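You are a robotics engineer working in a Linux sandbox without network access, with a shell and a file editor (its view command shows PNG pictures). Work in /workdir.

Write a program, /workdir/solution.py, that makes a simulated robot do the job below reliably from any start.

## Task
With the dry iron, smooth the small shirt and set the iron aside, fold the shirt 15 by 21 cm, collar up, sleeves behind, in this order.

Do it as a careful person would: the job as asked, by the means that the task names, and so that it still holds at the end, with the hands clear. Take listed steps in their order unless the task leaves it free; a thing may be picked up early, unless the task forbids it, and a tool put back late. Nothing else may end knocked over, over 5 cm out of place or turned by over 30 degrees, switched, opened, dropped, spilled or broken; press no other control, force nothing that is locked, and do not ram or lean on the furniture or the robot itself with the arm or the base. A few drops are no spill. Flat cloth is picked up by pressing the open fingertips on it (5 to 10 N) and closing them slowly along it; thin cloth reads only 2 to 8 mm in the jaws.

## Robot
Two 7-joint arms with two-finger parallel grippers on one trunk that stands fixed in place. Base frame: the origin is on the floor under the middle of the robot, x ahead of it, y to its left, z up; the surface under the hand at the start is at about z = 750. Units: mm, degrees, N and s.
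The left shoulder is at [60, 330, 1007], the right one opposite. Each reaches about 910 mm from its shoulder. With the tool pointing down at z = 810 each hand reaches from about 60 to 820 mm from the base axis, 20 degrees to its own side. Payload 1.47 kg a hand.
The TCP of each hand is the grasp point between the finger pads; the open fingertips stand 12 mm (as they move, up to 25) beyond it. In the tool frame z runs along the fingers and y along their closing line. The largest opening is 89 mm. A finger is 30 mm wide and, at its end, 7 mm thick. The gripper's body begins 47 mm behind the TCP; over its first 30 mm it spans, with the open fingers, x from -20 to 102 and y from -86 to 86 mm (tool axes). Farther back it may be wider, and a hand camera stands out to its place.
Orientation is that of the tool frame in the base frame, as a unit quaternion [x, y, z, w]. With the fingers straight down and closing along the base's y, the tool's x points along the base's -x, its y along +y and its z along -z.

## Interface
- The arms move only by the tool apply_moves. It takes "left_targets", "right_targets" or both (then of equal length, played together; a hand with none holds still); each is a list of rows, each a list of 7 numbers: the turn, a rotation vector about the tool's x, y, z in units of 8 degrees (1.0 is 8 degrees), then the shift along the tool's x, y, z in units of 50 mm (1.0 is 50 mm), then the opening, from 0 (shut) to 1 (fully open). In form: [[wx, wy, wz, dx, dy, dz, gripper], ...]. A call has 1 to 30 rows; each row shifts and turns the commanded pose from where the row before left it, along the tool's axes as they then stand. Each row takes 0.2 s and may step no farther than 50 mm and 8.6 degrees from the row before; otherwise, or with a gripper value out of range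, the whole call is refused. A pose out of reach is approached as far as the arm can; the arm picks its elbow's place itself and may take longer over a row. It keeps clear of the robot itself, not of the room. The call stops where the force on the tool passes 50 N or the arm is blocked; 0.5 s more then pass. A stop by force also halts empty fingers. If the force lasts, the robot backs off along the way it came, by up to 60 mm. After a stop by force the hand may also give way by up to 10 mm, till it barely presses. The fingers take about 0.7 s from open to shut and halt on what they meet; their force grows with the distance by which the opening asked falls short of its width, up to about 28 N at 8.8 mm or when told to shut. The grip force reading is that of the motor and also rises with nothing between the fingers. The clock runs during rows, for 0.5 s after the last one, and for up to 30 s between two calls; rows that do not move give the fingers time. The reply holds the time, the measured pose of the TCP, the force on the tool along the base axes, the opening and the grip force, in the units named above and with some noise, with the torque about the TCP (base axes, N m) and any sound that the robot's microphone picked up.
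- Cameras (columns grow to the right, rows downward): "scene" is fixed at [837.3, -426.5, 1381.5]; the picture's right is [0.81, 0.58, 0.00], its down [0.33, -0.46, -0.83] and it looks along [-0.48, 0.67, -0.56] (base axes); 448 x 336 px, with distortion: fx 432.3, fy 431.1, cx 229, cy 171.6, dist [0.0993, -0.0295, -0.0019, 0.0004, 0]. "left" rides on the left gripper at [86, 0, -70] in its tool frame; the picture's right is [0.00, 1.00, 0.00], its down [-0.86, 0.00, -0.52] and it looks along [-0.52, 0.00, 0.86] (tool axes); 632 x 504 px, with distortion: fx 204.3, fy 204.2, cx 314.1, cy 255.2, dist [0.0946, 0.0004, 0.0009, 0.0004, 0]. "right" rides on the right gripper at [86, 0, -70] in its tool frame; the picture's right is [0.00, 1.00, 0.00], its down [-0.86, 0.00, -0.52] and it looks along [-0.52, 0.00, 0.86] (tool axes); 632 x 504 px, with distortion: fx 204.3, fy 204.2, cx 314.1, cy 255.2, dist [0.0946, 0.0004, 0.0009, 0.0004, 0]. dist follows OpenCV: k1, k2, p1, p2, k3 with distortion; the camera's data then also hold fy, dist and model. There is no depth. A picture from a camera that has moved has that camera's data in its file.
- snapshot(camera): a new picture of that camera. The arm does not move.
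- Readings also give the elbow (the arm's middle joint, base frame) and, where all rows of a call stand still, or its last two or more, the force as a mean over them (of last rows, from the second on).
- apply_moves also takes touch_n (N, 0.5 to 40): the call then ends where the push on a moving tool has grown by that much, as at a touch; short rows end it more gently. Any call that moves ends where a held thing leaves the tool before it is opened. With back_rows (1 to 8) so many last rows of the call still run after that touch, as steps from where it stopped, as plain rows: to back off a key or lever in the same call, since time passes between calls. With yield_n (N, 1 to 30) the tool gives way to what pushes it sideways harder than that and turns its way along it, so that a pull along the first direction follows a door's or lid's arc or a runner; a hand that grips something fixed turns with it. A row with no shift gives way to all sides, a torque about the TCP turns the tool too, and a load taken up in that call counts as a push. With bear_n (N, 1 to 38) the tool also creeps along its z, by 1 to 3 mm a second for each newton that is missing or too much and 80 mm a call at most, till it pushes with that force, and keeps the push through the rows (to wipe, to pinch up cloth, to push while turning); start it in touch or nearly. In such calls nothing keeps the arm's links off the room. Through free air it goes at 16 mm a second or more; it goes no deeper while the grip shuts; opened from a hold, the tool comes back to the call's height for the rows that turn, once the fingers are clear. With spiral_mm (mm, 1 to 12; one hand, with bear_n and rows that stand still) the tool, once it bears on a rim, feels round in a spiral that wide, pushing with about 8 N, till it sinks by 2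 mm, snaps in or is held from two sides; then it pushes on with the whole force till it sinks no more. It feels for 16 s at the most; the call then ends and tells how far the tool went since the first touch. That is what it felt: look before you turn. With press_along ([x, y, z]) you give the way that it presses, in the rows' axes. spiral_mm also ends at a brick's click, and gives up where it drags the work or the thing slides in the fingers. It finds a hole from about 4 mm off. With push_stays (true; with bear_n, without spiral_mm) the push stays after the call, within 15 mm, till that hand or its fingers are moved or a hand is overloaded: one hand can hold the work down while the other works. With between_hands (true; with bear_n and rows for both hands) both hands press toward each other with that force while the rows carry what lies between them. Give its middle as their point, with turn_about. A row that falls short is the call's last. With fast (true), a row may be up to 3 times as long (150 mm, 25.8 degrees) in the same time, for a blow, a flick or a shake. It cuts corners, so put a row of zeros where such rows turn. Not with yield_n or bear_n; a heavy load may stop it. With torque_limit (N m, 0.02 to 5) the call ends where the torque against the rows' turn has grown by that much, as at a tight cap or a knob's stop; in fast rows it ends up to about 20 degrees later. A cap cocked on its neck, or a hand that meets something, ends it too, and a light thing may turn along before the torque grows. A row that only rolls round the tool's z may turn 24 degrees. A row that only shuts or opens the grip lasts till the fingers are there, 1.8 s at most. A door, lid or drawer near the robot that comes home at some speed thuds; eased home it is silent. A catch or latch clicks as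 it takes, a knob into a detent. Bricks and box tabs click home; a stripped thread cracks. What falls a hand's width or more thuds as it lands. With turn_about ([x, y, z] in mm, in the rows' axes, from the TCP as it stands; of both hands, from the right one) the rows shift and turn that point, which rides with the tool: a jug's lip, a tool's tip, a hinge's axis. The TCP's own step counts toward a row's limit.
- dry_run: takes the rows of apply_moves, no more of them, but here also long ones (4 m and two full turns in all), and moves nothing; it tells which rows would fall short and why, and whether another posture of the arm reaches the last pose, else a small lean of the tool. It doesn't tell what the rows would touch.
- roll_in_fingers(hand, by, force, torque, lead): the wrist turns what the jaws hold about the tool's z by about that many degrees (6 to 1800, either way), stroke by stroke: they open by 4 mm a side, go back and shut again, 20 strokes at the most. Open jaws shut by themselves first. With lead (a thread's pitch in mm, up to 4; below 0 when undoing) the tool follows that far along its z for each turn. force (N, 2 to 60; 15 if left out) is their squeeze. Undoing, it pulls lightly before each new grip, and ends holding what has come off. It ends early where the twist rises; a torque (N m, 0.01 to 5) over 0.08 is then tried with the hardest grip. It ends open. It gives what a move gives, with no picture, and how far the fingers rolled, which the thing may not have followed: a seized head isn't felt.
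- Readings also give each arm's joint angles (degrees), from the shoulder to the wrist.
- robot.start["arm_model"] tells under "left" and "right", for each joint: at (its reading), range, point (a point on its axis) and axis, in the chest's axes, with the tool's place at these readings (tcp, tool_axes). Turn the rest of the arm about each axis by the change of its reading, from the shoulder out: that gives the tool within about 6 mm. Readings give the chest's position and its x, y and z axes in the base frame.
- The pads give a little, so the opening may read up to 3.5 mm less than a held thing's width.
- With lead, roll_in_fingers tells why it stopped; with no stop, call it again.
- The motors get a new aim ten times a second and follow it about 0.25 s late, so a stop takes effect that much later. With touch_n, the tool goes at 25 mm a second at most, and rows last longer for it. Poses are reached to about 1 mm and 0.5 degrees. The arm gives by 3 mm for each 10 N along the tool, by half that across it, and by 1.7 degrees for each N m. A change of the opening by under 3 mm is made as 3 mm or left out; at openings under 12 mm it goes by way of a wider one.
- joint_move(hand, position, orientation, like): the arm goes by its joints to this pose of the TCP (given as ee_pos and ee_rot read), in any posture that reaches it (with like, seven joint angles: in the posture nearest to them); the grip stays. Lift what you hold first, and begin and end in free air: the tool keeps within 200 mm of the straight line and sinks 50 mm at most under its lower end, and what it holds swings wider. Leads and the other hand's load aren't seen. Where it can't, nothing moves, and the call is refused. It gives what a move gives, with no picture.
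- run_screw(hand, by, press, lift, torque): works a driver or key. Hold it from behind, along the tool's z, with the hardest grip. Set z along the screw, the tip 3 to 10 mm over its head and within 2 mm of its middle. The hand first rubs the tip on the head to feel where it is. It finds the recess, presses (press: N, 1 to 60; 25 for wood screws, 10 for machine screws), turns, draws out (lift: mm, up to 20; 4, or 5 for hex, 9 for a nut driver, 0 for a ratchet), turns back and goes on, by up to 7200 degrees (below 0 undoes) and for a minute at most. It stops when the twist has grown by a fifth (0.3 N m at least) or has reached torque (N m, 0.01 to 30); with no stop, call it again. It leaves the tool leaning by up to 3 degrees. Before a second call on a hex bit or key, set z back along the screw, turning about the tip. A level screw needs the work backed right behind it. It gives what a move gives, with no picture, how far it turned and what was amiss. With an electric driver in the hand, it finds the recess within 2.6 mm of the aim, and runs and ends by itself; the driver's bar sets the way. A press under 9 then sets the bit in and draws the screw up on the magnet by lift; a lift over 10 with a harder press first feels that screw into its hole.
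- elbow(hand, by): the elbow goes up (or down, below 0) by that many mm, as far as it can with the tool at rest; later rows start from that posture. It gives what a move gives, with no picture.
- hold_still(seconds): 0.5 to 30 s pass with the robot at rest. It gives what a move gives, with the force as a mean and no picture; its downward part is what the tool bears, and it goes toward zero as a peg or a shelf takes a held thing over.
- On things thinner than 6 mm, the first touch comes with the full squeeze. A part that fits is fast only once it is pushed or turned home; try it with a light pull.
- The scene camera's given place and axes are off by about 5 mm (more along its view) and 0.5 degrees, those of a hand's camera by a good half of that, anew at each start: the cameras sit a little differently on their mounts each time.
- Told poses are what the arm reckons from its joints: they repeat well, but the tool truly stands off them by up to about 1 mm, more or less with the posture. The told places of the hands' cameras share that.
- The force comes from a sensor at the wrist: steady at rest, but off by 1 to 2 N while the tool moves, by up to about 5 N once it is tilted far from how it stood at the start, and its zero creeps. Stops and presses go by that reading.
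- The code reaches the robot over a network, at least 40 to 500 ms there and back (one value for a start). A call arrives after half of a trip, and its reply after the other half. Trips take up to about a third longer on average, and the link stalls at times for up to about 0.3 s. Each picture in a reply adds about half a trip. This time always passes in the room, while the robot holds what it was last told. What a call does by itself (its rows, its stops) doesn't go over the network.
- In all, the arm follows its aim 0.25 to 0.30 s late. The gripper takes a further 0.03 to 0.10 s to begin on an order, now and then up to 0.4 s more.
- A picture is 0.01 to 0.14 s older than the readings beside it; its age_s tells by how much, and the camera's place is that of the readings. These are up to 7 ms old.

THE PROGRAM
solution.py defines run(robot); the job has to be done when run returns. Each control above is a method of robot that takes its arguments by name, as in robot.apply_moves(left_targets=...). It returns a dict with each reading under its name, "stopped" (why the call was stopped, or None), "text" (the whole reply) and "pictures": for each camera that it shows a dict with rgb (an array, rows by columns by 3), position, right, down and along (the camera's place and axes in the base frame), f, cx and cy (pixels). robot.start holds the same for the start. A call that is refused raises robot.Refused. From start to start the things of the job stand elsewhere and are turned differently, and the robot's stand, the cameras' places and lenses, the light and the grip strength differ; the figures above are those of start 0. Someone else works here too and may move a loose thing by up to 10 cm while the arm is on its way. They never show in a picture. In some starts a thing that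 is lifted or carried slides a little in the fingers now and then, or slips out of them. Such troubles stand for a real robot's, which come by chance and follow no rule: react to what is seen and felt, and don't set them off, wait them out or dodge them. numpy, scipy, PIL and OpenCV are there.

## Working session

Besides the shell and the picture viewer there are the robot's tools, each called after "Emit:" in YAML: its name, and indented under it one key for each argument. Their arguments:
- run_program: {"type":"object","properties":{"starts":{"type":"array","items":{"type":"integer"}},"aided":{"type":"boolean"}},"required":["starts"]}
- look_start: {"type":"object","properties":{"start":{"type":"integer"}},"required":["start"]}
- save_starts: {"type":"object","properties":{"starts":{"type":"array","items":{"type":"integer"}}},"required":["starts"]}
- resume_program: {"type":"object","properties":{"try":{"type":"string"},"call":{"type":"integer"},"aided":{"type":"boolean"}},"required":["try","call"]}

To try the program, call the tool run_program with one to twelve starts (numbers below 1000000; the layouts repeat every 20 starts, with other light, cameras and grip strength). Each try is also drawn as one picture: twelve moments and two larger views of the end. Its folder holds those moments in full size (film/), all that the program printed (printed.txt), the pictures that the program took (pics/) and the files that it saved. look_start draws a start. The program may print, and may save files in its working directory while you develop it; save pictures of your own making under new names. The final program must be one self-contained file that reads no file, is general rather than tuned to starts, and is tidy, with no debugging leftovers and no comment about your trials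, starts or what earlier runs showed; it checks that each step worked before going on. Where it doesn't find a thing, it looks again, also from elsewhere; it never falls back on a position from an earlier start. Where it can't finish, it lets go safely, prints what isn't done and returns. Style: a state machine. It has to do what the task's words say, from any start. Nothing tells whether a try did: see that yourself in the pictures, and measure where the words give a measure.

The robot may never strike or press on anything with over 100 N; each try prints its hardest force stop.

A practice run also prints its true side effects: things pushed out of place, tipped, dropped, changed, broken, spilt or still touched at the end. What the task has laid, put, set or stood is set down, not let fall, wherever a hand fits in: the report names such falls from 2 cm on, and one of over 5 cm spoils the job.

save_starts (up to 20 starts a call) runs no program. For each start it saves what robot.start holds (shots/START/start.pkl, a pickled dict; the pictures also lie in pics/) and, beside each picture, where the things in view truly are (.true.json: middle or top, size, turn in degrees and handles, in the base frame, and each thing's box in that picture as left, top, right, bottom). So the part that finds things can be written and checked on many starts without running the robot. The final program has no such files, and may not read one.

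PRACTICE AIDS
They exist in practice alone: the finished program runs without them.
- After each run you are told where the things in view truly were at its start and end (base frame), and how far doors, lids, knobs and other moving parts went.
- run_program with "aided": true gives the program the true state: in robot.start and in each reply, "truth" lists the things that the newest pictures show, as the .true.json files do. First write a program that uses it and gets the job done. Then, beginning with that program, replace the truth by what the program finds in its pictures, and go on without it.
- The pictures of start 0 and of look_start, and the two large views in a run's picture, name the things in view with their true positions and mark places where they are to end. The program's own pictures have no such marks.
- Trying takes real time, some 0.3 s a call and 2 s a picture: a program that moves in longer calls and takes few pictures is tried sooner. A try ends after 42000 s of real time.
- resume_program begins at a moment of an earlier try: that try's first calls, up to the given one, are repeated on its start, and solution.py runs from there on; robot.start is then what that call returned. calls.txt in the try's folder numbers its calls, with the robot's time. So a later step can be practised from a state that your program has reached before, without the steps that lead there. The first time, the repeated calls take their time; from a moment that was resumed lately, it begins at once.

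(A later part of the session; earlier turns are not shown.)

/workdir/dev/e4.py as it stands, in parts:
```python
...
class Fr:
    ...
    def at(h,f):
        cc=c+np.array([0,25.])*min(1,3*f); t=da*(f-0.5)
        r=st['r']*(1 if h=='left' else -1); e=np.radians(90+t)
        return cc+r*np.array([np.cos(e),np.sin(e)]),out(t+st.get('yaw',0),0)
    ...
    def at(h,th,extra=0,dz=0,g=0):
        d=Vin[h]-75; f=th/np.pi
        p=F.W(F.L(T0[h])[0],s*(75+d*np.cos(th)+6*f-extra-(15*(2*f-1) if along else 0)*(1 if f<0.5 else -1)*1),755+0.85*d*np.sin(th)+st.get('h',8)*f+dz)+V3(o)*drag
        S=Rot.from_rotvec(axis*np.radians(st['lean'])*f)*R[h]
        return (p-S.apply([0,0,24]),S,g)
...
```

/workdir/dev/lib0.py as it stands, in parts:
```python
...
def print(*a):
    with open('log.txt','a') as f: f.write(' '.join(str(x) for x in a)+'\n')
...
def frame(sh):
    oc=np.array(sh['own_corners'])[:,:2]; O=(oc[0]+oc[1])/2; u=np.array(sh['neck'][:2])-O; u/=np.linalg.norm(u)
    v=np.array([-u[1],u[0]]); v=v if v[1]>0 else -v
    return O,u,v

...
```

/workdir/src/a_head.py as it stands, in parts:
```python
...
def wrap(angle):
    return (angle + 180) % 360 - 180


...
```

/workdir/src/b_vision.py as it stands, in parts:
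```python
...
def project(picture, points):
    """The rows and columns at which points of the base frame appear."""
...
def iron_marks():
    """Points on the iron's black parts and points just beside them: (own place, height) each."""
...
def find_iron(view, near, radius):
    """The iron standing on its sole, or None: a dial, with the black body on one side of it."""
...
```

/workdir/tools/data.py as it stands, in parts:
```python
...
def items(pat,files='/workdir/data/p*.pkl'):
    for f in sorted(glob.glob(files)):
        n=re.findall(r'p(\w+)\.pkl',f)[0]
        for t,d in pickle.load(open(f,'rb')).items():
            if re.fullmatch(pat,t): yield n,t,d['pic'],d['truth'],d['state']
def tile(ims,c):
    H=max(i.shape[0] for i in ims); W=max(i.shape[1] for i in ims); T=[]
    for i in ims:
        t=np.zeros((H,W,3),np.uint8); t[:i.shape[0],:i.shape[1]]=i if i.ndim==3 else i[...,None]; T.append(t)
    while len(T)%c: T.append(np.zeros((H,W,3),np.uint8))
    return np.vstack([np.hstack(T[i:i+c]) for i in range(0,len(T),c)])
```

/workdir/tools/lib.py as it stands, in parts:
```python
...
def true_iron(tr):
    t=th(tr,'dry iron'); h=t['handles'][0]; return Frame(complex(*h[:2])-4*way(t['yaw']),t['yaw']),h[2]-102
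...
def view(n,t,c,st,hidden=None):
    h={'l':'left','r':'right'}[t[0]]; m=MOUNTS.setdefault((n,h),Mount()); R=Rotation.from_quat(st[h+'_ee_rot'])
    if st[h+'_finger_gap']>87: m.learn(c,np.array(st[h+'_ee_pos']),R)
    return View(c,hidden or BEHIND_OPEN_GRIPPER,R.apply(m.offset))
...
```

```bash
cd /workdir; cat dev/e5.py; cat dev/e6.py
```

```text
def take(robot,b,tr,rev):
    h=np.array(thing(tr,'dry iron')['handles'][0]); y0=-180 if rev else 0; R=out(y0); gp=h+[-4,0,-4]
    jm(b,'right',[330,-420,950],out(50,40))
    jm(b,'left',h+[-4,0,70],R,-170 if rev else 0); b.log('above',('left',))
    b.go('left',gp,R,g=0.5,step=25); b.go('left',gp,g=0.); b.log('shut',('left',))
    b.go('left',gp+[0,0,32],step=12); print('lift',short(b)); return gp,y0
def put(b,gp,y0):
    b.go('left',gp+[0,0,32],out(y0),step=25); print('back',short(b))
    b.go('left',gp-[0,0,8],step=5,touch_n=8); print('down',short(b))
    b.go('left',b.cmd['left'][0],g=0.55); b.go('left',b.cmd['left'][0]+[-20,0,110]); print(short(b))
def pull_test(robot,b,tr,quasi):
    gp,y0=take(robot,b,tr,False); p=gp+[0,0,32]
    if quasi:
        for k in range(1,16): b.go('left',p-[20*k,0,0],n=2); print(short(b))
        b.snap('scene')
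        for k in range(12,-1,-3): b.go('left',p-[20*k,0,0],step=15); print(short(b))
    else:
        for step in (10,30):
            for k in (1,2,3): b.go('left',p-[90*k,0,0],step=step); print(step,short(b))
            b.go('left',p,step=25); print('home',short(b))
    put(b,gp,y0)
def iron_test(robot,b,tr,head,bear,step,rev=True,tilt=0,dwell=0):
    F=fit(tr); c=F.W(175,0); gp,y0=take(robot,b,tr,rev); z=gp[2]+32
    def carry(f): return (np.r_[gp[:2]+(c-gp[:2])*f,z],out(y0+head*min(1,f*1.25)),0)
    for f0 in (0,.25,.5,.75):
        b.play({'left':[carry(f0+.25*k/6) for k in range(1,7)]}); print('carry',short(b))
    b.snap('scene'); Ri=out(y0+head)
    b.go('left',np.r_[c,gp[2]+2],step=12); b.go('left',np.r_[c,gp[2]-12],step=5,touch_n=3); print('touch',short(b))
    sg=1 if F.v[1]>0 else -1
    path=[(175,0,0),(60,0,0),(60,90,0),(220,90,0),(220,140,0),(200,0,0),(200,-110,0),(50,-100,0),(60,0,0),(175,0,0)]
    if tilt: path=[(175,0,0),(175,0,tilt),(60,0,tilt),(60,-80,tilt),(200,-110,tilt),(200,100,tilt),(60,100,tilt),(175,0,tilt),(175,0,0)]
    for i,(U,V,t) in enumerate(path):
        dn=[float(x) for x in b.cmd['left'][1].inv().apply([0,0,-1])]
        b.go('left',F.W(U,sg*V,b.cmd['left'][0][2]),out(y0+head,t),step=step,n=3 if i==0 else None,bear_n=bear,press_along=dn)
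        print(U,V,short(b)); print('      ',rel(b.last['truth'],F))
        if i in(2,7): b.snap('scene')
        if i in(4,6): b.snap('right')
    if dwell: b.last=robot.hold_still(seconds=dwell)
    b.go('left',np.r_[b.cmd['left'][0][:2],z],step=12); print('up',short(b))
    b.go('left',*carry(1)); b.play({'left':[carry(1-k/24) for k in range(1,25)]})
    put(b,gp,y0)
    b.go('right',[c[0]-140,c[1],900],out(0,31),step=48); b.snap('right')
    look(b,c,F,'end')

def turn(robot,b,F,target,shift):
    c=F.W(175,0); da=wrap(target-ang(F.u)); g=0.4; z=776.5
    bias=0
    def at(h,f):
        cc=c+np.array([0,25.])*min(1,3*f)+np.array([0,shift-25.])*f**3; t=da*(f-0.5)
        e=np.radians(90+t); r=120*(1 if h=='left' else -1)
        back=-45*np.array([np.sin(e),-np.cos(e)])
        return cc+r*np.array([np.cos(e),np.sin(e)])+back,out(t,0)
    for h in HANDS: jm(b,h,np.r_[at(h,0)[0]+[-20,40 if h=='left' else -40],860],at(h,0)[1])
    b.go2({h:(np.r_[at(h,0)[0],z+20],at(h,0)[1],g) for h in HANDS},step=30)
    b.go2({h:(np.r_[at(h,0)[0],z+2],None,g) for h in HANDS},step=10)
    b.play({h:[(np.r_[at(h,f)[0],z],at(h,f)[1],g) for f in np.r_[0,0,np.linspace(0,1,17)]] for h in HANDS},bear_n=3)
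    b.log('turned')
    b.go2({h:(b.cmd[h][0]+[0,0,80],None,g) for h in HANDS})
    look(b,c+[0,25],F,'after turn'); F=fit(b.truth); print(' frame',F.W(175,0).round(),round(ang(F.u)),rel(b.truth,F)); return F

def side(robot,b,F,s,st,drag=0):
    o=s*F.v; op=st['op']; g=op/89
    G={'hem':(st['hem'][0],st['hem'][1]),'sleeve':st['sleeve']}
    k=sorted(G,key=lambda k:F.W(G[k][0],0)[1]); who={'right':k[0],'left':k[1]}
    a=ang(F.u if F.u[1]>0 else -F.u); R={'left':out(a),'right':out(a-180)}
    hs=HANDS; Vin={h:G[who[h]][1] for h in hs}; P={h:F.W(G[who[h]][0],s*(Vin[h]+op/2)) for h in hs}
    b.go('right',[b.cmd['right'][0][0],-280,950],step=48)
    for h in hs: jm(b,h,np.r_[P[h]+[-15,30 if h=='left' else -30],850],R[h])
    b.go2({h:(np.r_[P[h],795],R[h],g) for h in hs},step=30)
    b.go2({h:(np.r_[P[h],779],R[h],g) for h in hs},step=10); b.log('low',hs)
    sh=V3(o)*(-op/2)*st['asym']; ks=[k for k in np.arange(op-7,10,-7)]+[0]
    b.play({h:hold(np.r_[P[h],776],R[h],g,2)+[(np.r_[P[h],776]+sh*min(1,1-k/op+st['lead']),R[h],k/89) for k in ks]+[(np.r_[P[h],776]+sh*1.02,R[h],0)] for h in hs},bear_n=7)
    b.log('pinch',hs); print('  ',rel(b.last['truth'],F)); b.snap('left'); b.snap('right')
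    T0={h:b.cmd[h][0]-[0,0,24] for h in hs}
    axis=np.cross([0,0,1],-V3(o))
    def at(h,th,extra=0,dz=0,g=0):
        d=Vin[h]-75; f=th/np.pi
        p=F.W(F.L(T0[h])[0],s*(75+d*np.cos(th)+st['short']*f-extra),755+0.85*d*np.sin(th)+st['h']*f+dz)+V3(o)*drag
        S=Rot.from_rotvec(axis*np.radians(st['lean'])*f)*R[h]
        return (p-S.apply([0,0,24]),S,g)
    F2=Fr(F.O+o*drag,F.u)
    if drag:
        b.play({h:b.line(h,at(h,0,dz=5)[0],n=int(drag/22)+1) for h in hs}); print('drag',rel(b.last['truth'],F2))
    b.play({h:[at(h,t) for t in np.radians(np.linspace(0,180,13)[1:])] for h in hs}); b.log('arc',hs)
    b.snap('scene'); print('  ',rel(b.truth,F2))
    sw=st['sweep']
    b.play({h:[at(h,np.pi,1,0,.3),at(h,np.pi,2,1,.3),at(h,np.pi,2+sw*.5,10,.3),at(h,np.pi,2+sw,30,.3),at(h,np.pi,2+sw,60,.3),at(h,np.pi,2+sw,100,.3)] for h in hs})
    look(b,F2.W(175,0),F2,f'after side {s}',z=940); return F2

def half(robot,b,F,st):
    neck=pts(b.truth)[4]; Un,Vn=F.L(neck); F=Fr(F.O+F.u*(Un-380)+F.v*Vn,F.u)
    h='left' if F.u[1]<0 else 'right'; other='right' if h=='left' else 'left'
    a=ang(F.v if F.v[0]>0 else -F.v); R=out(a)
    op=st['hop']; g=op/89; U0=st['hU']; P=F.W(U0+op/2,0)
    b.go(other,[300,480 if other=='left' else -480,950],out(0,0),step=48)
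    jm(b,h,np.r_[P,850],R); b.go(h,np.r_[P,810],R,g,step=30); b.snap(h)
    sh=-V3(F.u)*op/2*st.get('hasym',1); ks=[k for k in np.arange(op-8,10,-8)]+[0]
    if 'hz' in st: b.go(h,np.r_[P,st['hz']],step=10); kw={}
    else: b.go(h,np.r_[P,785],step=10); b.go(h,np.r_[P,768],step=5,touch_n=4); kw=dict(bear_n=6)
    p=b.cmd[h][0]
    b.play({h:hold(p,R,g,1)+[(p+sh*(1-k/op),R,k/89) for k in ks]+[(p+sh*1.02,R,0)]},**kw); b.log('pinch',(h,)); b.snap(h)
    U1=F.L(b.cmd[h][0])[0]
    axis=np.cross([0,0,1],-V3(F.u)); d=U1-170
    def at(th,extra=0,dz=0,g=0):
        f=th/np.pi; p=F.W(170+d*np.cos(th)+14*f-extra,0,759+0.85*d*np.sin(th)+18*f+dz)
        S=Rot.from_rotvec(axis*np.radians(st['hlean'])*f)*R
        return (p-S.apply([0,0,24]),S,g)
    T=np.radians(np.linspace(0,180,19)[1:])
    b.play({h:[at(t) for t in T]}); b.log('arc',(h,)); b.snap('scene'); print('  ',rel(b.truth,F))
    b.play({h:[at(np.pi,1,0,.4),at(np.pi,2,1,.4),at(np.pi,15,8,.4),at(np.pi,30,25,.4),at(np.pi,40,55,.4),at(np.pi,45,95,.4)]})
    look(b,F.W(70,0),F,'after half',z=900); b.snap('scene')

STY={
 7:dict(op=40,hem=(22,129),sleeve=(233,188),asym=1,lead=.25,lean=20,sweep=10,h=10,short=6,hop=50,hU=342,hlean=30),
 27:dict(op=46,hem=(22,122),sleeve=(236,182),asym=1,lead=.25,lean=0,sweep=15,h=10,short=6,hop=46,hU=348,hlean=45,hz=783,hasym=0),
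 47:dict(op=50,hem=(25,116),sleeve=(250,168),asym=1,lead=0,lean=30,sweep=10,h=10,short=6,hop=70,hU=325,hlean=45),
 5:dict(op=40,hem=(22,129),sleeve=(245,178),asym=1,lead=.25,lean=10,sweep=0,h=10,short=6,hop=50,hU=342,hlean=0),
}
def main(robot):
    b=Bot(robot); tr=robot.start['truth']; k=which(robot); F=fit(tr); print(k)
    if k==0: return pull_test(robot,b,tr,True)
    if k==19: return iron_test(robot,b,tr,138,3,15)
    if k==39: return iron_test(robot,b,tr,138,9,15,dwell=30)
    if k==59: return iron_test(robot,b,tr,138,15,15)
    if k==79: return iron_test(robot,b,tr,160,6,28)
    if k==99: return iron_test(robot,b,tr,90,6,15,rev=False)
    if k==119: return iron_test(robot,b,tr,25,6,12,rev=False)
    if k==14: return iron_test(robot,b,tr,140,6,15,tilt=28)
    st=STY[k]; print(st)
    F=turn(robot,b,F,-90,55 if k==5 else 25); s=-1 if F.v[0]>0 else 1
    F=side(robot,b,F,s,st,drag=155 if k==5 else 135)
    s=-s; F=fit(b.truth,(1,2,4) if s>0 else (0,3,4)); print(' frame',F.W(175,0).round(),round(ang(F.u)),rel(b.truth,F))
    F=side(robot,b,F,s,st)
    half(robot,b,F,st)

PICS={}
def sn(b,cam,tag):
    p=b.snap(cam); PICS[tag]=dict(pic=p,truth=b.truth,state={k:v for k,v in b.last.items() if k not in('pictures','truth','text')})
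    pickle.dump(PICS,open('pics.pkl','wb'))
def jl(b,h,p,R,like):
    b.last=b.r.joint_move(hand=h,position=[float(v) for v in p],orientation=[float(v) for v in R.as_quat()],like=like); b.cmd[h]=b.meas(h)
def off(b):
    t=thing(b.last['truth'],'dry iron'); d=np.array(t['handles'][0])-b.last['left_ee_pos']; a=np.radians(t['yaw'])
    return f"along {d[0]*np.cos(a)+d[1]*np.sin(a):.1f} side {-d[0]*np.sin(a)+d[1]*np.cos(a):.1f} up {d[2]:.1f}"
def main(robot):
    b=Bot(robot); tr=robot.start['truth']; F=fit(tr); c=F.W(175,0); k=int(abs(robot.start['left_ee_pos'][0])*10)%12; print('variant',k)
    jm(b,'left',[520,330,1070],out(0,31)); jm(b,'right',[410,-70,1050],out(0,31)); b.log('survey')
    sn(b,'left','l_survey'); sn(b,'right','r_survey')
    b.go('right',[c[0]-150,c[1],990],out(0,31),step=48); sn(b,'right','r_centre')
    h=np.array(thing(b.truth,'dry iron')['handles'][0]) if thing(b.truth,'dry iron') else np.array(thing(PICS['l_survey']['truth'],'dry iron')['handles'][0])
    jm(b,'right',[330,-420,950],out(50,40))
    b.go('left',h+[-90,0,140],out(0,31),step=48); sn(b,'left','l_over')
    R=out(-180); gp=h+[-4,0,-4]
    jl(b,'left',h+[-4,0,140],R,[-heading('left',h)-50,42,70,100,-45,70,-160]); b.log('above',('left',)); sn(b,'left','l_hover140')
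    b.go('left',h+[-4,0,60],step=30); sn(b,'left','l_hover60')
    b.go('left',gp,R,g=0.5,step=25); b.go('left',gp,g=0.); b.log('shut',('left',)); sn(b,'left','l_grip')
    b.go('left',gp+[0,0,32],step=12); print('lift',short(b),off(b)); z=gp[2]+32
    def carry(f): return (np.r_[gp[:2]+(c-gp[:2])*f,z],out(-180+138*min(1,f*1.25)),0)
    for f0 in (0,.25,.5,.75):
        b.play({'left':[carry(f0+.25*j/6) for j in range(1,7)]}); sn(b,'left',f'l_carry{f0+.25}')
    b.log('carried',('left',))
    b.go('left',np.r_[c,gp[2]+2],step=12); b.go('left',np.r_[c,gp[2]-12],step=5,touch_n=6); print('touch',short(b),off(b)); sn(b,'left','l_touch')
    p0=b.cmd['left'][0].copy(); d=[0,4,8][k%3]; loose=k%2==0; print('pivot about',d,'loose',loose)
    def piv(t,g): S=out(-42,t); return (p0-[0,0,d]-S.apply([0,0,d]),S,g)
    for a,e in ((0,30),(30,0)):
        g=0.38 if loose else 0
        if loose: b.play({'left':[piv(a,g)]})
        b.play({'left':[piv(t,g) for t in np.linspace(a,e,6)[1:]]+[piv(e,0)]}); print('pivot',e,short(b),off(b)); sn(b,'left',f'l_pivot{e}')
    b.go('left',np.r_[c,z],step=12); print('up',short(b),off(b)); sn(b,'left','l_up')
    b.go('left',np.r_[c+[0,110],z],out(-42),step=15); sn(b,'left','l_restA')
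    b.go('left',np.r_[c+[0,130],z],out(-20),step=15); sn(b,'left','l_restB')
    f=[.2,.35,.5,.65,.8,1][k//2]; b.go('left',*carry(f),step=15); print('before drop',short(b))
    b.go('left',b.cmd['left'][0],g=0.6); print('dropped',short(b),b.last['text'][-300:]); p=b.cmd['left'][0]
    b.go('left',p+[0,0,110],g=1); sn(b,'left','l_drop'); print(short(b))
    b.go('left',p+[0,0,30],g=1); sn(b,'left','l_drop60'); sn(b,'scene','s_drop')
```

```bash
cd /workdir; cat tools/data.py tools/fake.py tools/kin.py; nproc; free -g; ls runs
```

```text
import pickle,glob,re,numpy as np
def th(tr,n):
    for t in tr or []:
        if t['name']==n: return t
def items(pat,files='/workdir/data/p*.pkl'):
    for f in sorted(glob.glob(files)):
        n=re.findall(r'p(\w+)\.pkl',f)[0]
        for t,d in pickle.load(open(f,'rb')).items():
            if re.fullmatch(pat,t): yield n,t,d['pic'],d['truth'],d['state']
def tile(ims,c):
    H=max(i.shape[0] for i in ims); W=max(i.shape[1] for i in ims); T=[]
    for i in ims:
        t=np.zeros((H,W,3),np.uint8); t[:i.shape[0],:i.shape[1]]=i if i.ndim==3 else i[...,None]; T.append(t)
    while len(T)%c: T.append(np.zeros((H,W,3),np.uint8))
    return np.vstack([np.hstack(T[i:i+c]) for i in range(0,len(T),c)])
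"""kinematic stand-in for the robot: catches coding errors and too-long rows"""
import sys,pickle,json,glob,os,numpy as np,importlib.util
from scipy.spatial.transform import Rotation as Rot
class Refused(Exception): pass
class Fake:
    Refused=Refused
    def __init__(s,n):
        s.start=pickle.load(open(f'/workdir/shots/{n}/start.pkl','rb'))
        th={}
        for f in glob.glob(f'/workdir/shots/{n}/pics/*.true.json'):
            for t in json.load(open(f))['things']: th[t['name']]=t
        s.start['truth']=list(th.values()); s.st=dict(s.start); s.st['stopped']=None; s.st['text']=''; s.t=0; s.n=0
    def rep(s): s.t+=0.8; s.n+=1; s.st['time_s']=round(s.t,1); return dict(s.st)
    def apply_moves(s,left_targets=None,right_targets=None,**kw):
        if left_targets and right_targets: assert len(left_targets)==len(right_targets)
        for h,rows in (('left',left_targets),('right',right_targets)):
            if not rows: continue
            assert len(rows)<=30
            p=np.array(s.st[h+'_ee_pos']); R=Rot.from_quat(s.st[h+'_ee_rot'])
            for r in rows:
                assert np.linalg.norm(r[:3])*8<=8.6,('turn',r); assert np.linalg.norm(r[3:6])<=1,('shift',r); assert 0<=r[6]<=1
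                p=p+R.apply(np.array(r[3:6])*50); R=R*Rot.from_rotvec(np.array(r[:3])*8,degrees=True)
            s.st[h+'_ee_pos']=p.tolist(); s.st[h+'_ee_rot']=R.as_quat().tolist()
        s.t+=0.2*len(left_targets or right_targets); return s.rep()
    def joint_move(s,hand,position,orientation,like=None):
        s.st[hand+'_ee_pos']=position; s.st[hand+'_ee_rot']=orientation; s.t+=3; return s.rep()
    def snapshot(s,camera): return s.rep()
    def hold_still(s,seconds): s.t+=seconds; return s.rep()
    def dry_run(s,**k): return dict(text='every row is in reach')
if __name__=='__main__':
    os.chdir('/tmp'); sp=importlib.util.spec_from_file_location('sol','/workdir/solution.py'); m=importlib.util.module_from_spec(sp); sp.loader.exec_module(m)
    for n in sys.argv[1:]:
        open('log.txt','w').close(); r=Fake(n); m.run(r); t=open('log.txt').read()
        print(n,'calls',r.n,'t',round(r.t),t[t.find('Traceback'):][-600:] if 'Traceback' in t else 'ok')
import pickle,numpy as np
from scipy.spatial.transform import Rotation as Rot
from scipy.optimize import least_squares
d=pickle.load(open('/workdir/shots/0/start.pkl','rb'))
AM=d['arm_model']; CH=np.array([0,0,1007.])
def fk(h,q,full=False):
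    m=AM[h]; R=np.eye(3); t=np.zeros(3); pts=[]
    for a,p,q0,qi in zip(m['axis'],m['point'],m['at'],q):
        a=np.array(a)/np.linalg.norm(a); p=np.array(p)
        pts.append(R@p+t+CH)
        S=Rot.from_rotvec(a*np.radians(qi-q0)).as_matrix()
        t=t+R@(p-S@p); R=R@S
    P=R@np.array(m['tcp'])+t+CH; T=R@np.array(m['tool_axes']).T
    return (P,T,pts) if full else (P,T)
def ik(h,P,T,q0):
    rg=np.array(AM[h]['range'])
    def f(q):
        p,t=fk(h,q); return np.r_[p-P,Rot.from_matrix(t@T.T).as_rotvec()*300,0.003*(q-q0)]
    r=least_squares(f,q0,bounds=(rg[:,0],rg[:,1]))
    return r.x,np.linalg.norm(r.fun[:6])
def out(yaw=0,tilt=0): return (Rot.from_euler('z',yaw,degrees=True)*Rot.from_euler('y',-tilt,degrees=True)*Rot.from_euler('x',180,degrees=True))
if __name__=='__main__':
    np.set_printoptions(precision=1,suppress=True)
    for h in AM:
        P,T,pts=fk(h,np.zeros(7),True); print(h,P,T,np.array(pts))
    for z in (762,856):
        for tilt in (0,10,20,30,40,50):
            lo,hi=600,950
            for _ in range(9):
                m=(lo+hi)/2
                q,e=ik('left',np.array([60+m,330,z]),out(0,tilt).as_matrix(),np.array([0,60,0,60,0,60,0.]))
                if e<0.5: lo=m;ql=q
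                else: hi=m
            print(z,tilt,round(lo),ql)
    for P,y,t in (([600,350,856],0,30),([300,100,856],-45,30),([350,-100,856],-45,30),([300,-150,856],-30,30),([400,0,1000],0,31)):
        print(P,ik('left',np.array(P,float),out(y,t).as_matrix(),np.array([30,20,0,100,0,60,0.])))
2
               total        used        free      shared  buff/cache   available
Mem:               3           0           3           0           0           3
Swap:              0           0           0
003_start0
004_start1
004_start2
004_start4
004_start7
005_start0
005_start1
005_start12
005_start13
005_start14
005_start16
005_start18
005_start19
005_start2
005_start5
005_start6
005_start8
007_start1
007_start119
007_start12
007_start14
007_start19
007_start27
007_start39
007_start47
007_start59
007_start7
007_start79
007_start99
008_start0
008_start119
008_start14
008_start19
008_start27
008_start39
008_start47
008_start5
008_start59
008_start7
008_start79
008_start99
009_start200
009_start201
009_start202
009_start203
009_start205
009_start206
009_start208
009_start211
009_start214
009_start217
009_start218
009_start219
```

```bash
cd /workdir; ls runs/008_start27 runs/008_start27/* | head -50; cat runs/008_start27/log.txt; cat runs/008_start27/printed.txt | head; cat shots/0/pics/000_scene.true.json | head -c 3500
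```

```text
runs/008_start27/calls.txt
runs/008_start27/film.png
runs/008_start27/log.txt
runs/008_start27/printed.txt
runs/008_start27/solution.py

runs/008_start27:
calls.txt
film.png
log.txt
printed.txt
solution.py
27
{'op': 46, 'hem': (22, 122), 'sleeve': (236, 182), 'asym': 1, 'lead': 0.25, 'lean': 0, 'sweep': 15, 'h': 10, 'short': 6, 'hop': 46, 'hU': 348, 'hlean': 45, 'hz': 783, 'hasym': 0}
[turned] t=16.6 real=485 
    l [486.5, 59.7, 776.9] F [0.4, 0.4, 2.9] gap 36.0 0.2 q [20, 24, 13, 120, -9, 36, 83]
    r [652.9, -112.8, 776.4] F [-0.7, -0.9, 3.5] gap 36.0 0.1 q [-2, 49, 30, 84, -28, 55, -8]
after turn [[320, -205, 1], [13, -191, 1], [51, 153, 2], [312, 143, 2], [182, 180, 6]] top 778.0
 frame [602.   4.] -91 [[0, -154, 1], [1, 153, 1], [347, 130, 2], [347, -131, 2], [379, 1, 6]] top 778.0
[low] t=31.4 real=651 
    l [458.8, 159.0, 778.8] F [0.2, 0.2, 0.3] gap 46.0 0.2 q [18, 13, 5, 137, -2, 30, 114]
    r [396.8, -55.3, 779.0] F [-0.3, 0.0, -0.1] gap 46.4 0.1 q [41, 13, -2, 136, 1, 31, 129]
[pinch] t=38.7 real=1335 
    l [483.9, 157.9, 776.7] F [-1.0, 0.0, 7.7] gap 3.2 7.5 q [18, 17, 4, 132, -2, 32, 113]
    r [421.1, -54.1, 776.6] F [-1.0, 0.4, 5.4] gap 4.0 8.8 q [40, 16, -2, 132, 1, 31, 127]
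   [[1, -121, 3], [0, 149, 1], [348, 125, 2], [343, -137, 2], [378, -6, 6]] top 777.0
drag [[1, -125, 7], [-7, 150, 10], [339, 137, 3], [341, -125, 1], [372, 7, 6]] top 778.0
[arc] t=44.5 real=1820 
    l [433.3, 159.1, 785.4] F [0.2, -0.3, 0.5] gap 3.2 8.2 q [19, 8, 5, 141, -1, 30, 115]
    r [491.7, -55.8, 785.4] F [0.1, 0.1, 0.7] gap 4.4 9.1 q [36, 23, -4, 119, 3, 38, 121]
   [[0, -37, 12], [-1, 150, 10], [343, 133, 2], [340, -22, 12], [375, 3, 6]] top 778.0
after side -1 [[4, -15, 14], [-1, 150, 9], [343, 133, 2], [340, -25, 12], [375, 2, 6]] top 778.0
 frame [467.   7.] -90 [[6, -12, 14], [3, 153, 9], [347, 132, 2], [342, -26, 12], [377, 0, 6]] top 778.0
[low] t=61.4 real=1933 
    l [611.4, 160.1, 779.8] F [0.2, 0.1, 0.4] gap 46.0 0.0 q [-5, 37, 25, 102, -21, 46, 121]
    r [672.0, -53.4, 778.7] F [-0.5, -0.3, -0.4] gap 45.6 0.1 q [20, 53, 6, 70, -6, 58, 117]
[pinch] t=68.8 real=2186 
    l [590.8, 160.0, 776.7] F [0.6, 0.6, 7.8] gap 3.6 7.6 q [-5, 34, 25, 107, -21, 43, 122]
    r [651.0, -52.8, 776.6] F [0.1, -0.1, 7.2] gap 3.6 8.1 q [21, 48, 6, 78, -6, 53, 118]
   [[6, -4, 13], [4, 126, 12], [347, 138, 1], [340, -20, 12], [376, 6, 6]] top 778.0
[arc] t=72.5 real=2383 
    l [497.3, 160.6, 784.9] F [0.2, 0.1, 0.4] gap 3.6 7.5 q [-7, 20, 28, 128, -15, 36, 122]
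    r [437.8, -53.2, 785.5] F [-0.2, 0.3, 0.6] gap 3.6 9.0 q [27, 17, 9, 128, -4, 35, 129]
   [[5, -10, 13], [4, 32, 20], [343, 15, 12], [341, -20, 12], [376, 6, 6]] top 779.0
after side 1 [[5, -15, 16], [5, 9, 20], [345, 21, 14], [342, -19, 10], [376, 7, 6]] top 778.0
[pinch] t=99.4 real=2816 
    l [475.5, -184.8, 784.5] F [0.3, 0.0, 0.1] gap 8.4 18.5 q [48, 50, 5, 74, -4, 56, 54]
[arc] t=104.2 real=2901 
    l [474.4, 220.1, 795.4] F [0.5, 0.0, -0.3] gap 8.4 18.8 q [4, 16, -8, 134, 64, 55, -54]
   [[10, -25, 15], [9, -3, 20], [37, 6, 17], [53, -47, 7], [-13, 0, 27]] top 797.0
after half [[10, -23, 14], [9, -2, 18], [37, 6, 17], [53, -48, 7], [-11, 1, 15]] top 783.0
{"time_s": 0.0, "things": [{"name": "dry iron", "centre": [618.0, 350.0, 816.0], "size": [230.0, 115.0, 113.0], "yaw": 0.0, "tilt": 0, "foot_top_z": [759.0, 872.0], "handles": [[594.0, 352.0, 861.0]], "box": [301, 157, 408, 237]}, {"name": "small shirt", "centre": [498.0, -21.0, 752.0], "corners": [[710.0, -121.0, 751.0], [651.0, 159.0, 751.0], [311.0, 83.0, 753.0], [476.0, -248.0, 755.0]], "top_z": 777.0, "own_corners": [[651.0, 159.0, 751.0], [699.0, -144.0, 751.0], [352.0, -177.0, 753.0], [311.0, 83.0, 753.0]], "lies_open": 1.0, "neck": [299.0, -52.0, 756.0], "box": [83, 219, 337, 345]}, {"name": "socket switch", "centre": [568.0, 472.0, 797.0], "moves": "turns", "axis": [0.0, 1.0, 0.0], "pivot": [568.0, 472.0, 795.0], "now": 11.0, "shut_open": [-11.0, 11.0], "box": [352, 167, 362, 172]}, {"name": "heat dial of the iron", "centre": [666.0, 352.0, 876.0], "moves": "turns", "axis": [0.0, 0.0, 1.0], "pivot": [666.0, 352.0, 871.0], "now": 270.0, "shut_open": [0.0, 270.0], "box": [376, 175, 395, 187]}, {"name": "iron plug", "centre": [635.0, 472.0, 800.0], "size": [38.0, 36.0, 41.0], "yaw": 0.0, "tilt": 0, "foot_top_z":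 [779.0, 820.0], "box": [374, 167, 396, 178]}, {"name": "iron rest", "centre": [618.0, 350.0, 755.0], "size": [135.0, 235.0, 10.0], "yaw": -88.0, "tilt": 0, "foot_top_z": [750.0, 759.0], "box": [295, 200, 415, 256]}, {"name": "plastic hanger", "centre": [750.0, 658.0, 1147.0], "size": [370.0, 7.0, 208.0], "yaw": -90.0, "tilt": 0, "foot_top_z": [1043.0, 1251.0]}, {"name": "handkerchief", "centre": [626.0, -376.0, 751.0], "corners": [[744.0, -259.0, 751.0], [501.0, -245.0, 751.0], [492.0, -483.0, 752.0], [734.0, -496.0, 752.0]], "top_z": 753.0, "own_corners": [[501.0, -245.0, 751.0], [492.0, -483.0, 752.0], [734.0, -496.0, 752.0], [744.0, -259.0, 751.0]], "lies_open": 1.0}]}
```

View /workdir/start0/pics/000_scene.png

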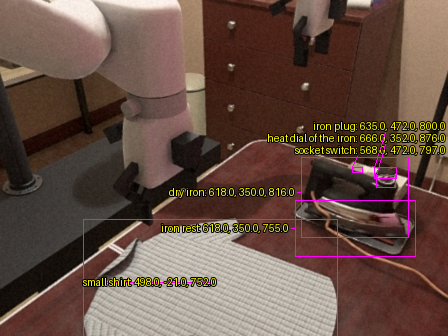

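View /workdir/runs/008_start27/film.png

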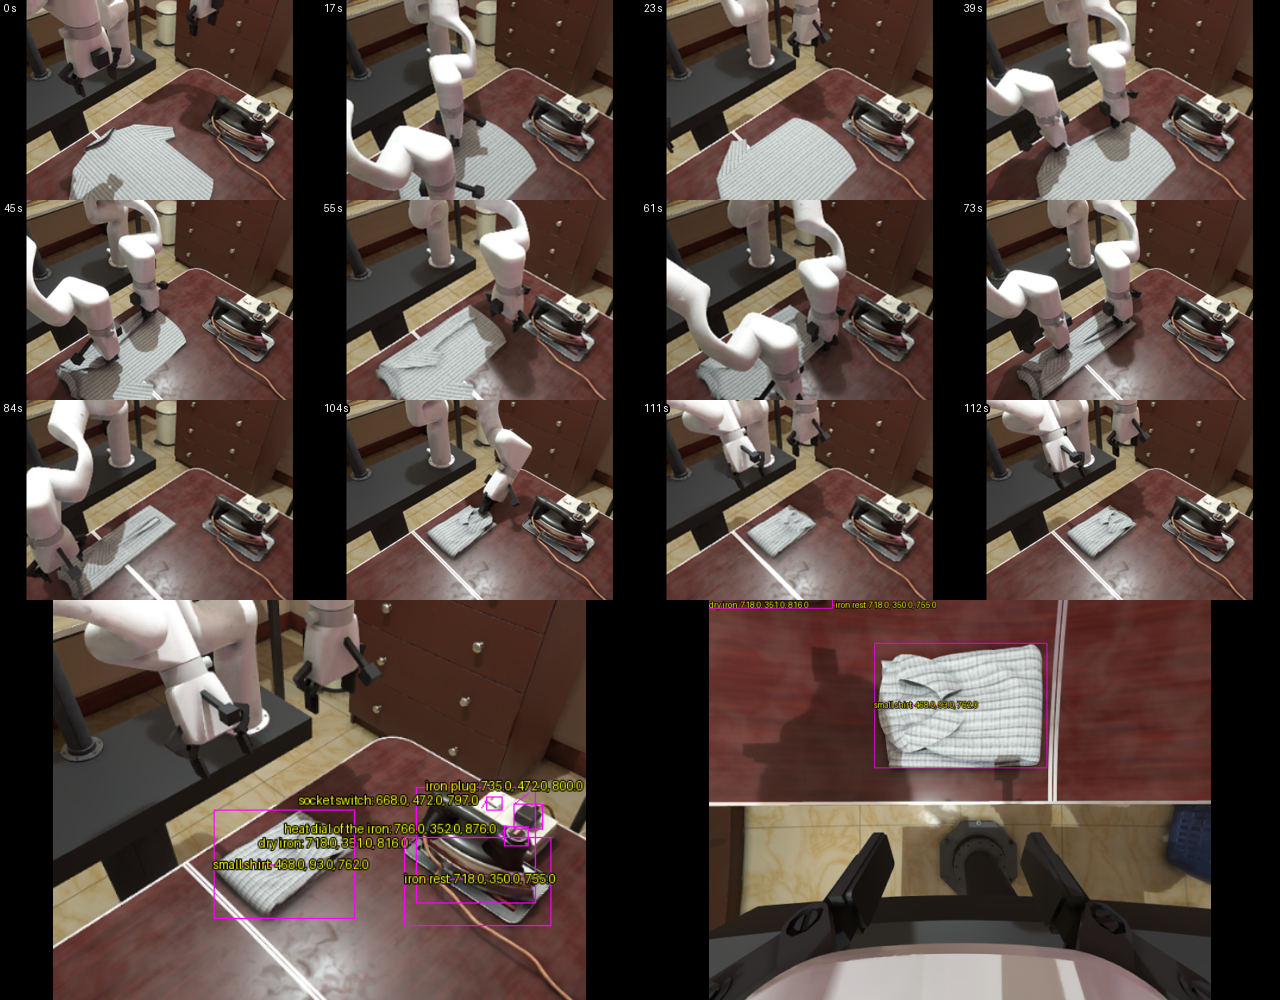

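```bash
cd /workdir; cat runs/008_start19/log.txt | cut -c1-220; cat runs/009_start201/log.txt | cut -c1-250; cat runs/009_start200/log.txt | cut -c1-250
```

```text
19
[above] t=8.9 real=32 
    l [590.1, 351.6, 930.9] F [-0.1, -0.1, -0.1] gap 88.9 0.0 q [-37, 16, 38, 106, -12, 61, -174]
[shut] t=11.4 real=43 
    l [589.1, 351.8, 856.5] F [0.1, -0.3, 0.0] gap 27.9 28.1 q [-35, 23, 35, 111, -16, 52, -171]
lift t12.7 [589, 352, 888] F[-0.1, -0.3, -9.6] T[0.07, -0.04, 0.04] gap27.9 j7=-173 iron h[594.0, 352.0, 892.0] yaw0.0 tilt0
carry t14.6 [567, 260, 890] F[0.0, 0.1, -8.9] T[0.0, 0.07, -0.02] gap27.9 j7=-122 iron h[571.0, 264.0, 894.0] yaw43.0 tilt1
carry t16.5 [544, 166, 890] F[-0.4, -0.4, -8.8] T[-0.07, 0.03, -0.03] gap27.9 j7=-68 iron h[544.0, 171.0, 894.0] yaw86.0 tilt1
carry t18.9 [522, 73, 889] F[0.4, 0.2, -9.2] T[-0.06, -0.02, -0.05] gap27.9 j7=-14 iron h[519.0, 77.0, 894.0] yaw129.0 tilt1
carry t20.8 [500, -20, 890] F[1.3, 0.6, -9.0] T[-0.05, -0.05, -0.06] gap27.9 j7=5 iron h[496.0, -16.0, 895.0] yaw138.0 tilt1
touch t23.8 [499, -20, 850] F[1.0, -0.3, -7.2] T[0.0, -0.11, -0.05] gap27.9 j7=7 iron h[496.0, -17.0, 855.0] yaw138.0 tilt1
175 0 t25.1 [500, -21, 850] F[0.1, -0.1, -5.0] T[-0.07, -0.17, -0.06] gap27.9 j7=8 iron h[496.0, -17.0, 854.0] yaw138.0 tilt1
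       [[0, -154, 1], [0, 153, 1], [347, 131, 3], [347, -131, 3], [380, 0, 6]] top 776.0
60 0 t27.3 [384, -29, 850] F[2.0, 0.4, -6.5] T[-0.03, -0.09, -0.05] gap27.9 j7=14 iron h[381.0, -25.0, 854.0] yaw138.0 tilt0
       [[0, -154, 1], [0, 153, 1], [347, 131, 3], [347, -131, 3], [380, 0, 6]] top 776.0
60 90 t29.2 [377, 61, 849] F[1.2, -1.2, -2.6] T[-0.15, -0.08, -0.05] gap27.9 j7=-2 iron h[373.0, 64.0, 854.0] yaw138.0 tilt0
       [[0, -154, 1], [0, 153, 1], [347, 131, 3], [347, -131, 3], [380, 0, 6]] top 776.0
220 90 t32.2 [538, 73, 849] F[-1.1, 0.5, 0.4] T[-0.06, 0.03, -0.04] gap27.9 j7=-5 iron h[534.0, 77.0, 853.0] yaw138.0 tilt0
       [[0, -154, 1], [0, 153, 2], [347, 131, 2], [347, -131, 3], [380, 0, 6]] top 776.0
220 140 t33.7 [534, 122, 849] F[-0.3, -1.3, -0.3] T[-0.07, 0.03, -0.02] gap27.9 j7=-11 iron h[530.0, 126.0, 853.0] yaw138.0 tilt0
       [[0, -154, 1], [0, 153, 2], [347, 131, 3], [347, -131, 3], [380, 0, 6]] top 776.0
200 0 t36.8 [524, -18, 850] F[-0.5, 0.1, 0.1] T[0.11, 0.18, -0.02] gap27.9 j7=5 iron h[520.0, -14.0, 854.0] yaw138.0 tilt0
       [[0, -154, 1], [0, 153, 2], [347, 131, 2], [347, -131, 3], [380, 0, 6]] top 776.0
200 -110 t39.0 [533, -128, 849] F[0.1, 1.0, 0.6] T[0.18, 0.15, -0.04] gap27.9 j7=11 iron h[529.0, -124.0, 853.0] yaw138.0 tilt0
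       [[0, -154, 1], [0, 153, 2], [347, 131, 2], [347, -131, 3], [380, 0, 6]] top 775.0
50 -100 t42.1 [385, -129, 849] F[5.3, 1.1, -0.2] T[0.23, -0.06, -0.05] gap27.9 j7=23 iron h[381.0, -125.0, 853.0] yaw138.0 tilt0
       [[-1, -153, 2], [0, 153, 2], [347, 131, 2], [347, -131, 3], [380, 0, 6]] top 776.0
60 0 t44.4 [383, -31, 850] F[0.8, -1.4, 0.4] T[0.13, 0.08, -0.02] gap27.9 j7=12 iron h[379.0, -27.0, 854.0] yaw138.0 tilt0
       [[0, -154, 1], [0, 153, 2], [347, 131, 2], [347, -131, 3], [380, 0, 6]] top 776.0
175 0 t46.6 [500, -20, 850] F[-1.2, 0.1, 0.5] T[-0.01, 0.11, -0.01] gap27.9 j7=5 iron h[496.0, -17.0, 854.0] yaw138.0 tilt0
       [[0, -154, 1], [0, 153, 2], [347, 131, 2], [347, -131, 3], [380, 0, 6]] top 776.0
up t48.1 [499, -20, 888] F[0.2, -0.3, -8.9] T[0.03, -0.03, -0.03] gap27.9 j7=4 iron h[495.0, -16.0, 892.0] yaw138.0 tilt0
back t55.3 [590, 353, 887] F[1.0, -0.3, -9.0] T[0.07, -0.02, 0.11] gap27.9 j7=-175 iron h[595.0, 353.0, 892.0] yaw1.0 tilt1
down t57.8 [590, 352, 856] F[1.0, -0.3, -7.1] T[0.02, -0.11, 0.06] gap27.9 j7=-174 iron h[595.0, 353.0, 861.0] yaw1.0 tilt0
t60.1 [570, 353, 967] F[0.1, 0.1, 0.1] T[-0.02, 0.01, 0.0] gap48.4 j7=-175 iron h[595.0, 353.0, 861.0] yaw1.0 tilt0
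end [[0, -154, 1], [0, 153, 2], [347, 131, 2], [347, -131, 3], [380, 0, 6]] top 776.0
variant 11
[survey] t=8.6 real=20 
    l [519.8, 330.4, 1069.9] F [0.5, -0.4, 0.4] gap 88.8 0.2 q [-2, -26, 2, 137, 1, 38, -1]
    r [410.0, -70.1, 1050.0] F [0.3, 0.0, -0.1] gap 88.8 0.0 q [46, -25, -1, 136, -29, 50, 61]
[above] t=19.8 real=61 
    l [590.0, 302.5, 1001.1] F [0.3, -0.1, -0.1] gap 88.8 0.1 q [-58, 31, 78, 96, -30, 78, -156]
[shut] t=23.9 real=75 
    l [590.2, 301.3, 856.7] F [0.6, 0.0, -0.1] gap 28.1 28.0 q [-54, 39, 67, 109, -42, 60, -149]
lift t26.1 [590, 302, 889] F[1.2, -0.4, -9.0] T[0.08, 0.13, 0.04] gap28.1 j7=-151 iron h[594.0, 302.0, 893.0] yaw0.0 tilt0 along 3.5 side 0.5 up 3.7
Traceback (most recent call last):
  File "solution.py", line 118, in run
    try: main(robot)
         ~~~~^^^^^^^
  File "solution.py", line 150, in main
    b.play({'left':[carry(f0+.25*j/6) for j in range(1,7)]}); sn(b,'left',f'l_carry{f0+.25}')
    ~~~~~~^^^^^^^^^^^^^^^^^^^^^^^^^^^^^^^^^^^^^^^^^^^^^^^^^^
  File "solution.py", line 44, in play
    s.last=s.r.apply_moves(**a,**kw)
           ~~~~~~~~~~~~~~~^^^^^^^^^^
Refused: row 1 steps farther than a row can; nothing moved

variant 4
[survey] t=7.9 real=25 
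    l [520.2, 330.2, 1070.1] F [-0.8, 0.2, -0.5] gap 88.8 0.1 q [-2, -26, 2, 137, 2, 38, -1]
    r [409.6, -70.1, 1050.1] F [0.9, -0.9, 1.0] gap 88.8 0.0 q [46, -25, -1, 136, -29, 50, 61]
[above] t=19.2 real=58 
    l [589.7, 352.0, 1000.8] F [-0.4, 0.4, 0.0] gap 88.8 0.0 q [-65, 32, 79, 97, -31, 78, -161]
[shut] t=23.8 real=69 
    l [590.5, 352.6, 857.1] F [0.0, 0.3, 0.0] gap 28.0 25.1 q [-59, 39, 67, 109, -42, 61, -154]
lift t25.2 [590, 353, 889] F[0.1, 0.1, -8.9] T[-0.01, -0.02, 0.04] gap28.0 j7=-156 iron h[594.0, 352.0, 893.0] yaw0.0 tilt0 along 3.6 side -1.0 up 4.2
[carried] t=33.3 real=142 
    l [503.1, -19.4, 887.4] F [0.8, 0.4, -9.0] gap 28.0 24.7 q [-1, 30, 47, 100, -25, 60, 13]
touch t35.8 [503, -19, 854] F[0.8, 0.5, -7.9] T[-0.06, -0.04, -0.04] gap28.5 j7=14 iron h[499.0, -16.0, 855.0] yaw138.0 tilt1 along 5.1 side 0.4 up 0.8
pivot about 4 loose True
pivot 30 t39.6 [502, -18, 854] F[0.1, 0.9, 0.0] T[-0.02, -0.15, -0.05] gap28.0 j7=30 iron h[499.0, -16.0, 854.0] yaw138.0 tilt0 along 3.1 side 0.4 up -0.2
pivot 0 t43.1 [503, -19, 854] F[0.7, 1.1, 0.0] T[0.01, -0.02, -0.07] gap28.5 j7=14 iron h[499.0, -16.0, 854.0] yaw138.0 tilt0 along 5.0 side 0.2 up 0.0
up t44.5 [502, -20, 889] F[0.8, 0.5, -9.1] T[-0.06, -0.05, -0.05] gap28.5 j7=13 iron h[497.0, -17.0, 889.0] yaw138.0 tilt0 along 5.4 side 0.8 up -0.1
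before drop t51.0 [545, 166, 890] F[-0.3, 0.5, -9.0] T[-0.02, -0.01, -0.02] gap28.5 j7=-59 iron h[544.0, 170.0, 889.0] yaw87.0 tilt1
dropped t52.2 [544, 166, 891] F[-0.2, 0.2, -0.1] T[-0.02, -0.03, 0.0] gap53.6 j7=-59 iron h[535.0, 161.0, 855.0] yaw83.0 tilt2 gap: 88.8
right_grasp_force: 0.0
right_joint angles: [-48.6, -36.9, 0.4, 158.3, 42.5, 71.4, -116.8]
right_elbow: [-28.0, -229.1, 1273.0]
left joints allow a turn about the tool's z of: [140.0, -240.0]
chest position: [0.1, -0.0, 1007.3]
chest axes: [[1.0, 0.0, 0.0], [0.0, 1.0, 0.0], [0.0, 0.0, 1.0]]
t53.5 [544, 165, 1001] F[-0.2, 0.1, -0.1] T[-0.03, -0.04, 0.0] gap88.8 j7=-66 iron h[535.0, 161.0, 855.0] yaw83.0 tilt2
```

```bash
cd /workdir; cat > /tmp/a.py <<'E'
exec(open('/workdir/tools/lib.py').read())
V=[(n,t,view(n,t,c,st),true_iron(tr)) for n,t,c,tr,st in items('l_(survey|over|hover60|drop60)')]
for SD,SH in ((0,73),(-3,73),(3,73),(0,83),(0,63)):
    R={}
    for n,t,v,(T,z) in V:
        I=find_iron(v,T.at(70),70)
        if I is None: print('none',n,t); continue
        e=T.own(I.frame.origin); R.setdefault(t,[]).append((e.real,e.imag,wrap(I.frame.heading-T.heading),I.sole_z-z,DBG[-1]*10))
    print(SD,SH,*[f"{t[2:]} {np.median(r,0).round(1)} max {abs(np.array(r)).max(0).round()[:4]}" for t,r in R.items()],sep='\n   ')
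E
time python3 /tmp/a.py
```

```text
0
   73
   survey [-4.2 -0.9  0.5  4.   5.2] max [7. 6. 3. 8.]
   over [-0.6 -0.   0.  -3.5  6.2] max [ 3.  5.  3. 11.]
   hover60 [-0.5 -3.9  2.   0.   5.3] max [7. 5. 3. 5.]
   drop60 [-0.3  1.8 -1.   1.   5.8] max [ 3. 10. 10.  3.]
-3
   73
   survey [-1.4 -1.5  0.5 -6.   5.2] max [10.  6.  3. 11.]
   over [ 0.3  0.2 -0.5 -5.5  6.3] max [ 3.  5.  3. 11.]
   hover60 [ 1.7 -3.9  2.  -1.   5.3] max [3. 4. 3. 2.]
   drop60 [ 1.4  1.7 -1.  -0.5  5.9] max [ 3. 10. 10.  2.]
3
   73
   survey [-4.7 -0.6  0.5  4.   5.2] max [7. 7. 3. 5.]
   over [-2.7 -0.2  0.   0.   6. ] max [5. 1. 1. 5.]
   hover60 [-2.8 -3.1  2.   2.   5. ] max [6. 4. 2. 4.]
   drop60 [-2.   1.6 -1.   3.   5.5] max [ 4. 11. 10.  3.]
0
   83
   survey [-4.  -1.3  0.5  3.5  5.1] max [ 7.  7.  3. 11.]
   over [-0.6 -0.   0.  -3.   6.2] max [ 2.  5.  3. 11.]
   hover60 [-0.8 -3.9  2.   0.   4.9] max [6. 5. 3. 4.]
   drop60 [-1.9  2.3 -1.   2.   5.5] max [ 4. 10. 10.  3.]
0
   63
   survey [-3.1 -1.9  1.   1.   5.3] max [10.  7.  3. 11.]
   over [-0.9 -0.   0.  -3.   6.3] max [ 4.  4.  2. 10.]
   hover60 [ 0.8 -3.9  2.  -1.   5.4] max [3. 4. 3. 2.]
   drop60 [ 1.4  1.5 -1.   0.   6. ] max [ 3. 10. 10.  3.]
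real	0m43.772s
user	0m34.393s
sys	0m9.527s
```

```bash
cd /workdir; cat > /tmp/a.py <<'E'
exec(open('/workdir/tools/lib.py').read())
V=[(n,t,view(n,t,c,st),true_iron(tr)) for n,t,c,tr,st in items('l_(survey|over|hover60|drop60)')]
for SD,SH in ((-3-3j,73),(-3+3j,73),(-6,73),(-2,68)):
    R={}
    for n,t,v,(T,z) in V:
        I=find_iron(v,T.at(70),70)
        if I is None: print('none',n,t); continue
        e=T.own(I.frame.origin); R.setdefault(t,[]).append((e.real,e.imag,wrap(I.frame.heading-T.heading),I.sole_z-z,DBG[-1]*10))
        if abs(wrap(I.frame.heading-T.heading))>4: print(n,t,R[t][-1],T)
    print(SD,SH,*[f"{t[2:]} {np.median(r,0).round(1)} max {abs(np.array(r)).max(0).round()[:4]}" for t,r in R.items()],sep='\n   ')
ims=[]
SD,SH=-3,73
for n,t,v,(T,z) in V:
    if (n,t) in (('200','l_hover60'),('205','l_hover60')) or t=='l_drop60' and len(ims)<6:
        I=find_iron(v,T.at(70),70)
        im=cv2.resize(v.picture['rgb'],None,fx=2,fy=2)
        for (own,h),col in zip(iron_marks(),((0,255,0),(255,0,255))):
            r,c=project(v.picture,xyz(I.frame.at(own),I.sole_z+h))
            for a,b in zip(r,c): cv2.circle(im,(int(b*2),int(a*2)),2,col,-1)
        ims.append(im[120:760,330:930])
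cv2.imwrite('/workdir/out/a.png',tile(ims,3)[...,::-1])
E
time python3 /tmp/a.py
```

```text
219 l_drop60 (np.float64(3.405147521025515), np.float64(4.511947604464855), np.float64(-6.0), np.float64(0.0), np.float32(5.4005284)) Frame(origin=np.complex128(572.7639320225002+268.6488589908301j), heading=36.0)
(-3-3j)
   73
   survey [-1.4 -1.3  0.5 -6.   5.1] max [10.  6.  3. 11.]
   over [ 0.  -0.2  0.  -4.5  6.2] max [ 4.  5.  3. 11.]
   hover60 [ 2.2 -3.9  2.  -2.   5.2] max [5. 5. 3. 3.]
   drop60 [ 2.1  1.9 -1.  -0.5  5.8] max [3. 5. 6. 2.]
219 l_drop60 (np.float64(1.2898644650253543), np.float64(10.449608130070146), np.float64(-10.0), np.float64(2.0), np.float32(5.677703)) Frame(origin=np.complex128(572.7639320225002+268.6488589908301j), heading=36.0)
(-3+3j)
   73
   survey [-1.8 -1.1  1.  -2.   5.4] max [10.  7.  3. 11.]
   over [ 0.   0.7 -0.5 -5.   6.4] max [ 3.  4.  2. 11.]
   hover60 [ 1.6 -3.9  2.  -1.   5.4] max [3. 4. 3. 2.]
   drop60 [ 1.1  1.5 -1.   0.   6. ] max [ 3. 10. 10.  2.]
219 l_drop60 (np.float64(4.723899062299501), np.float64(2.9524625493929073), np.float64(-5.0), np.float64(-1.0), np.float32(5.4046755)) Frame(origin=np.complex128(572.7639320225002+268.6488589908301j), heading=36.0)
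-6
   73
   survey [  0.8  -1.5   1.  -10.5   5.1] max [10.  7.  4. 11.]
   over [ 0.5  0.9 -1.  -5.5  6.2] max [ 4.  5.  3. 11.]
   hover60 [ 2.8 -3.9  2.  -2.   5.3] max [7. 5. 3. 5.]
   drop60 [ 2.6  1.7 -1.  -1.   5.9] max [5. 3. 5. 2.]
219 l_drop60 (np.float64(1.2898644650253543), np.float64(10.449608130070146), np.float64(-10.0), np.float64(2.0), np.float32(5.595804)) Frame(origin=np.complex128(572.7639320225002+268.6488589908301j), heading=36.0)
-2
   68
   survey [-1.4 -1.1  0.5 -5.5  5.3] max [10.  6.  3. 11.]
   over [ 0.   0.4 -1.  -5.   6.3] max [ 2.  4.  2. 11.]
   hover60 [ 1.7 -3.9  2.  -1.   5.4] max [3. 4. 3. 2.]
   drop60 [ 1.4  1.5 -1.   0.   6. ] max [ 3. 10. 10.  2.]
real	0m34.970s
user	0m27.592s
sys	0m7.535s
```

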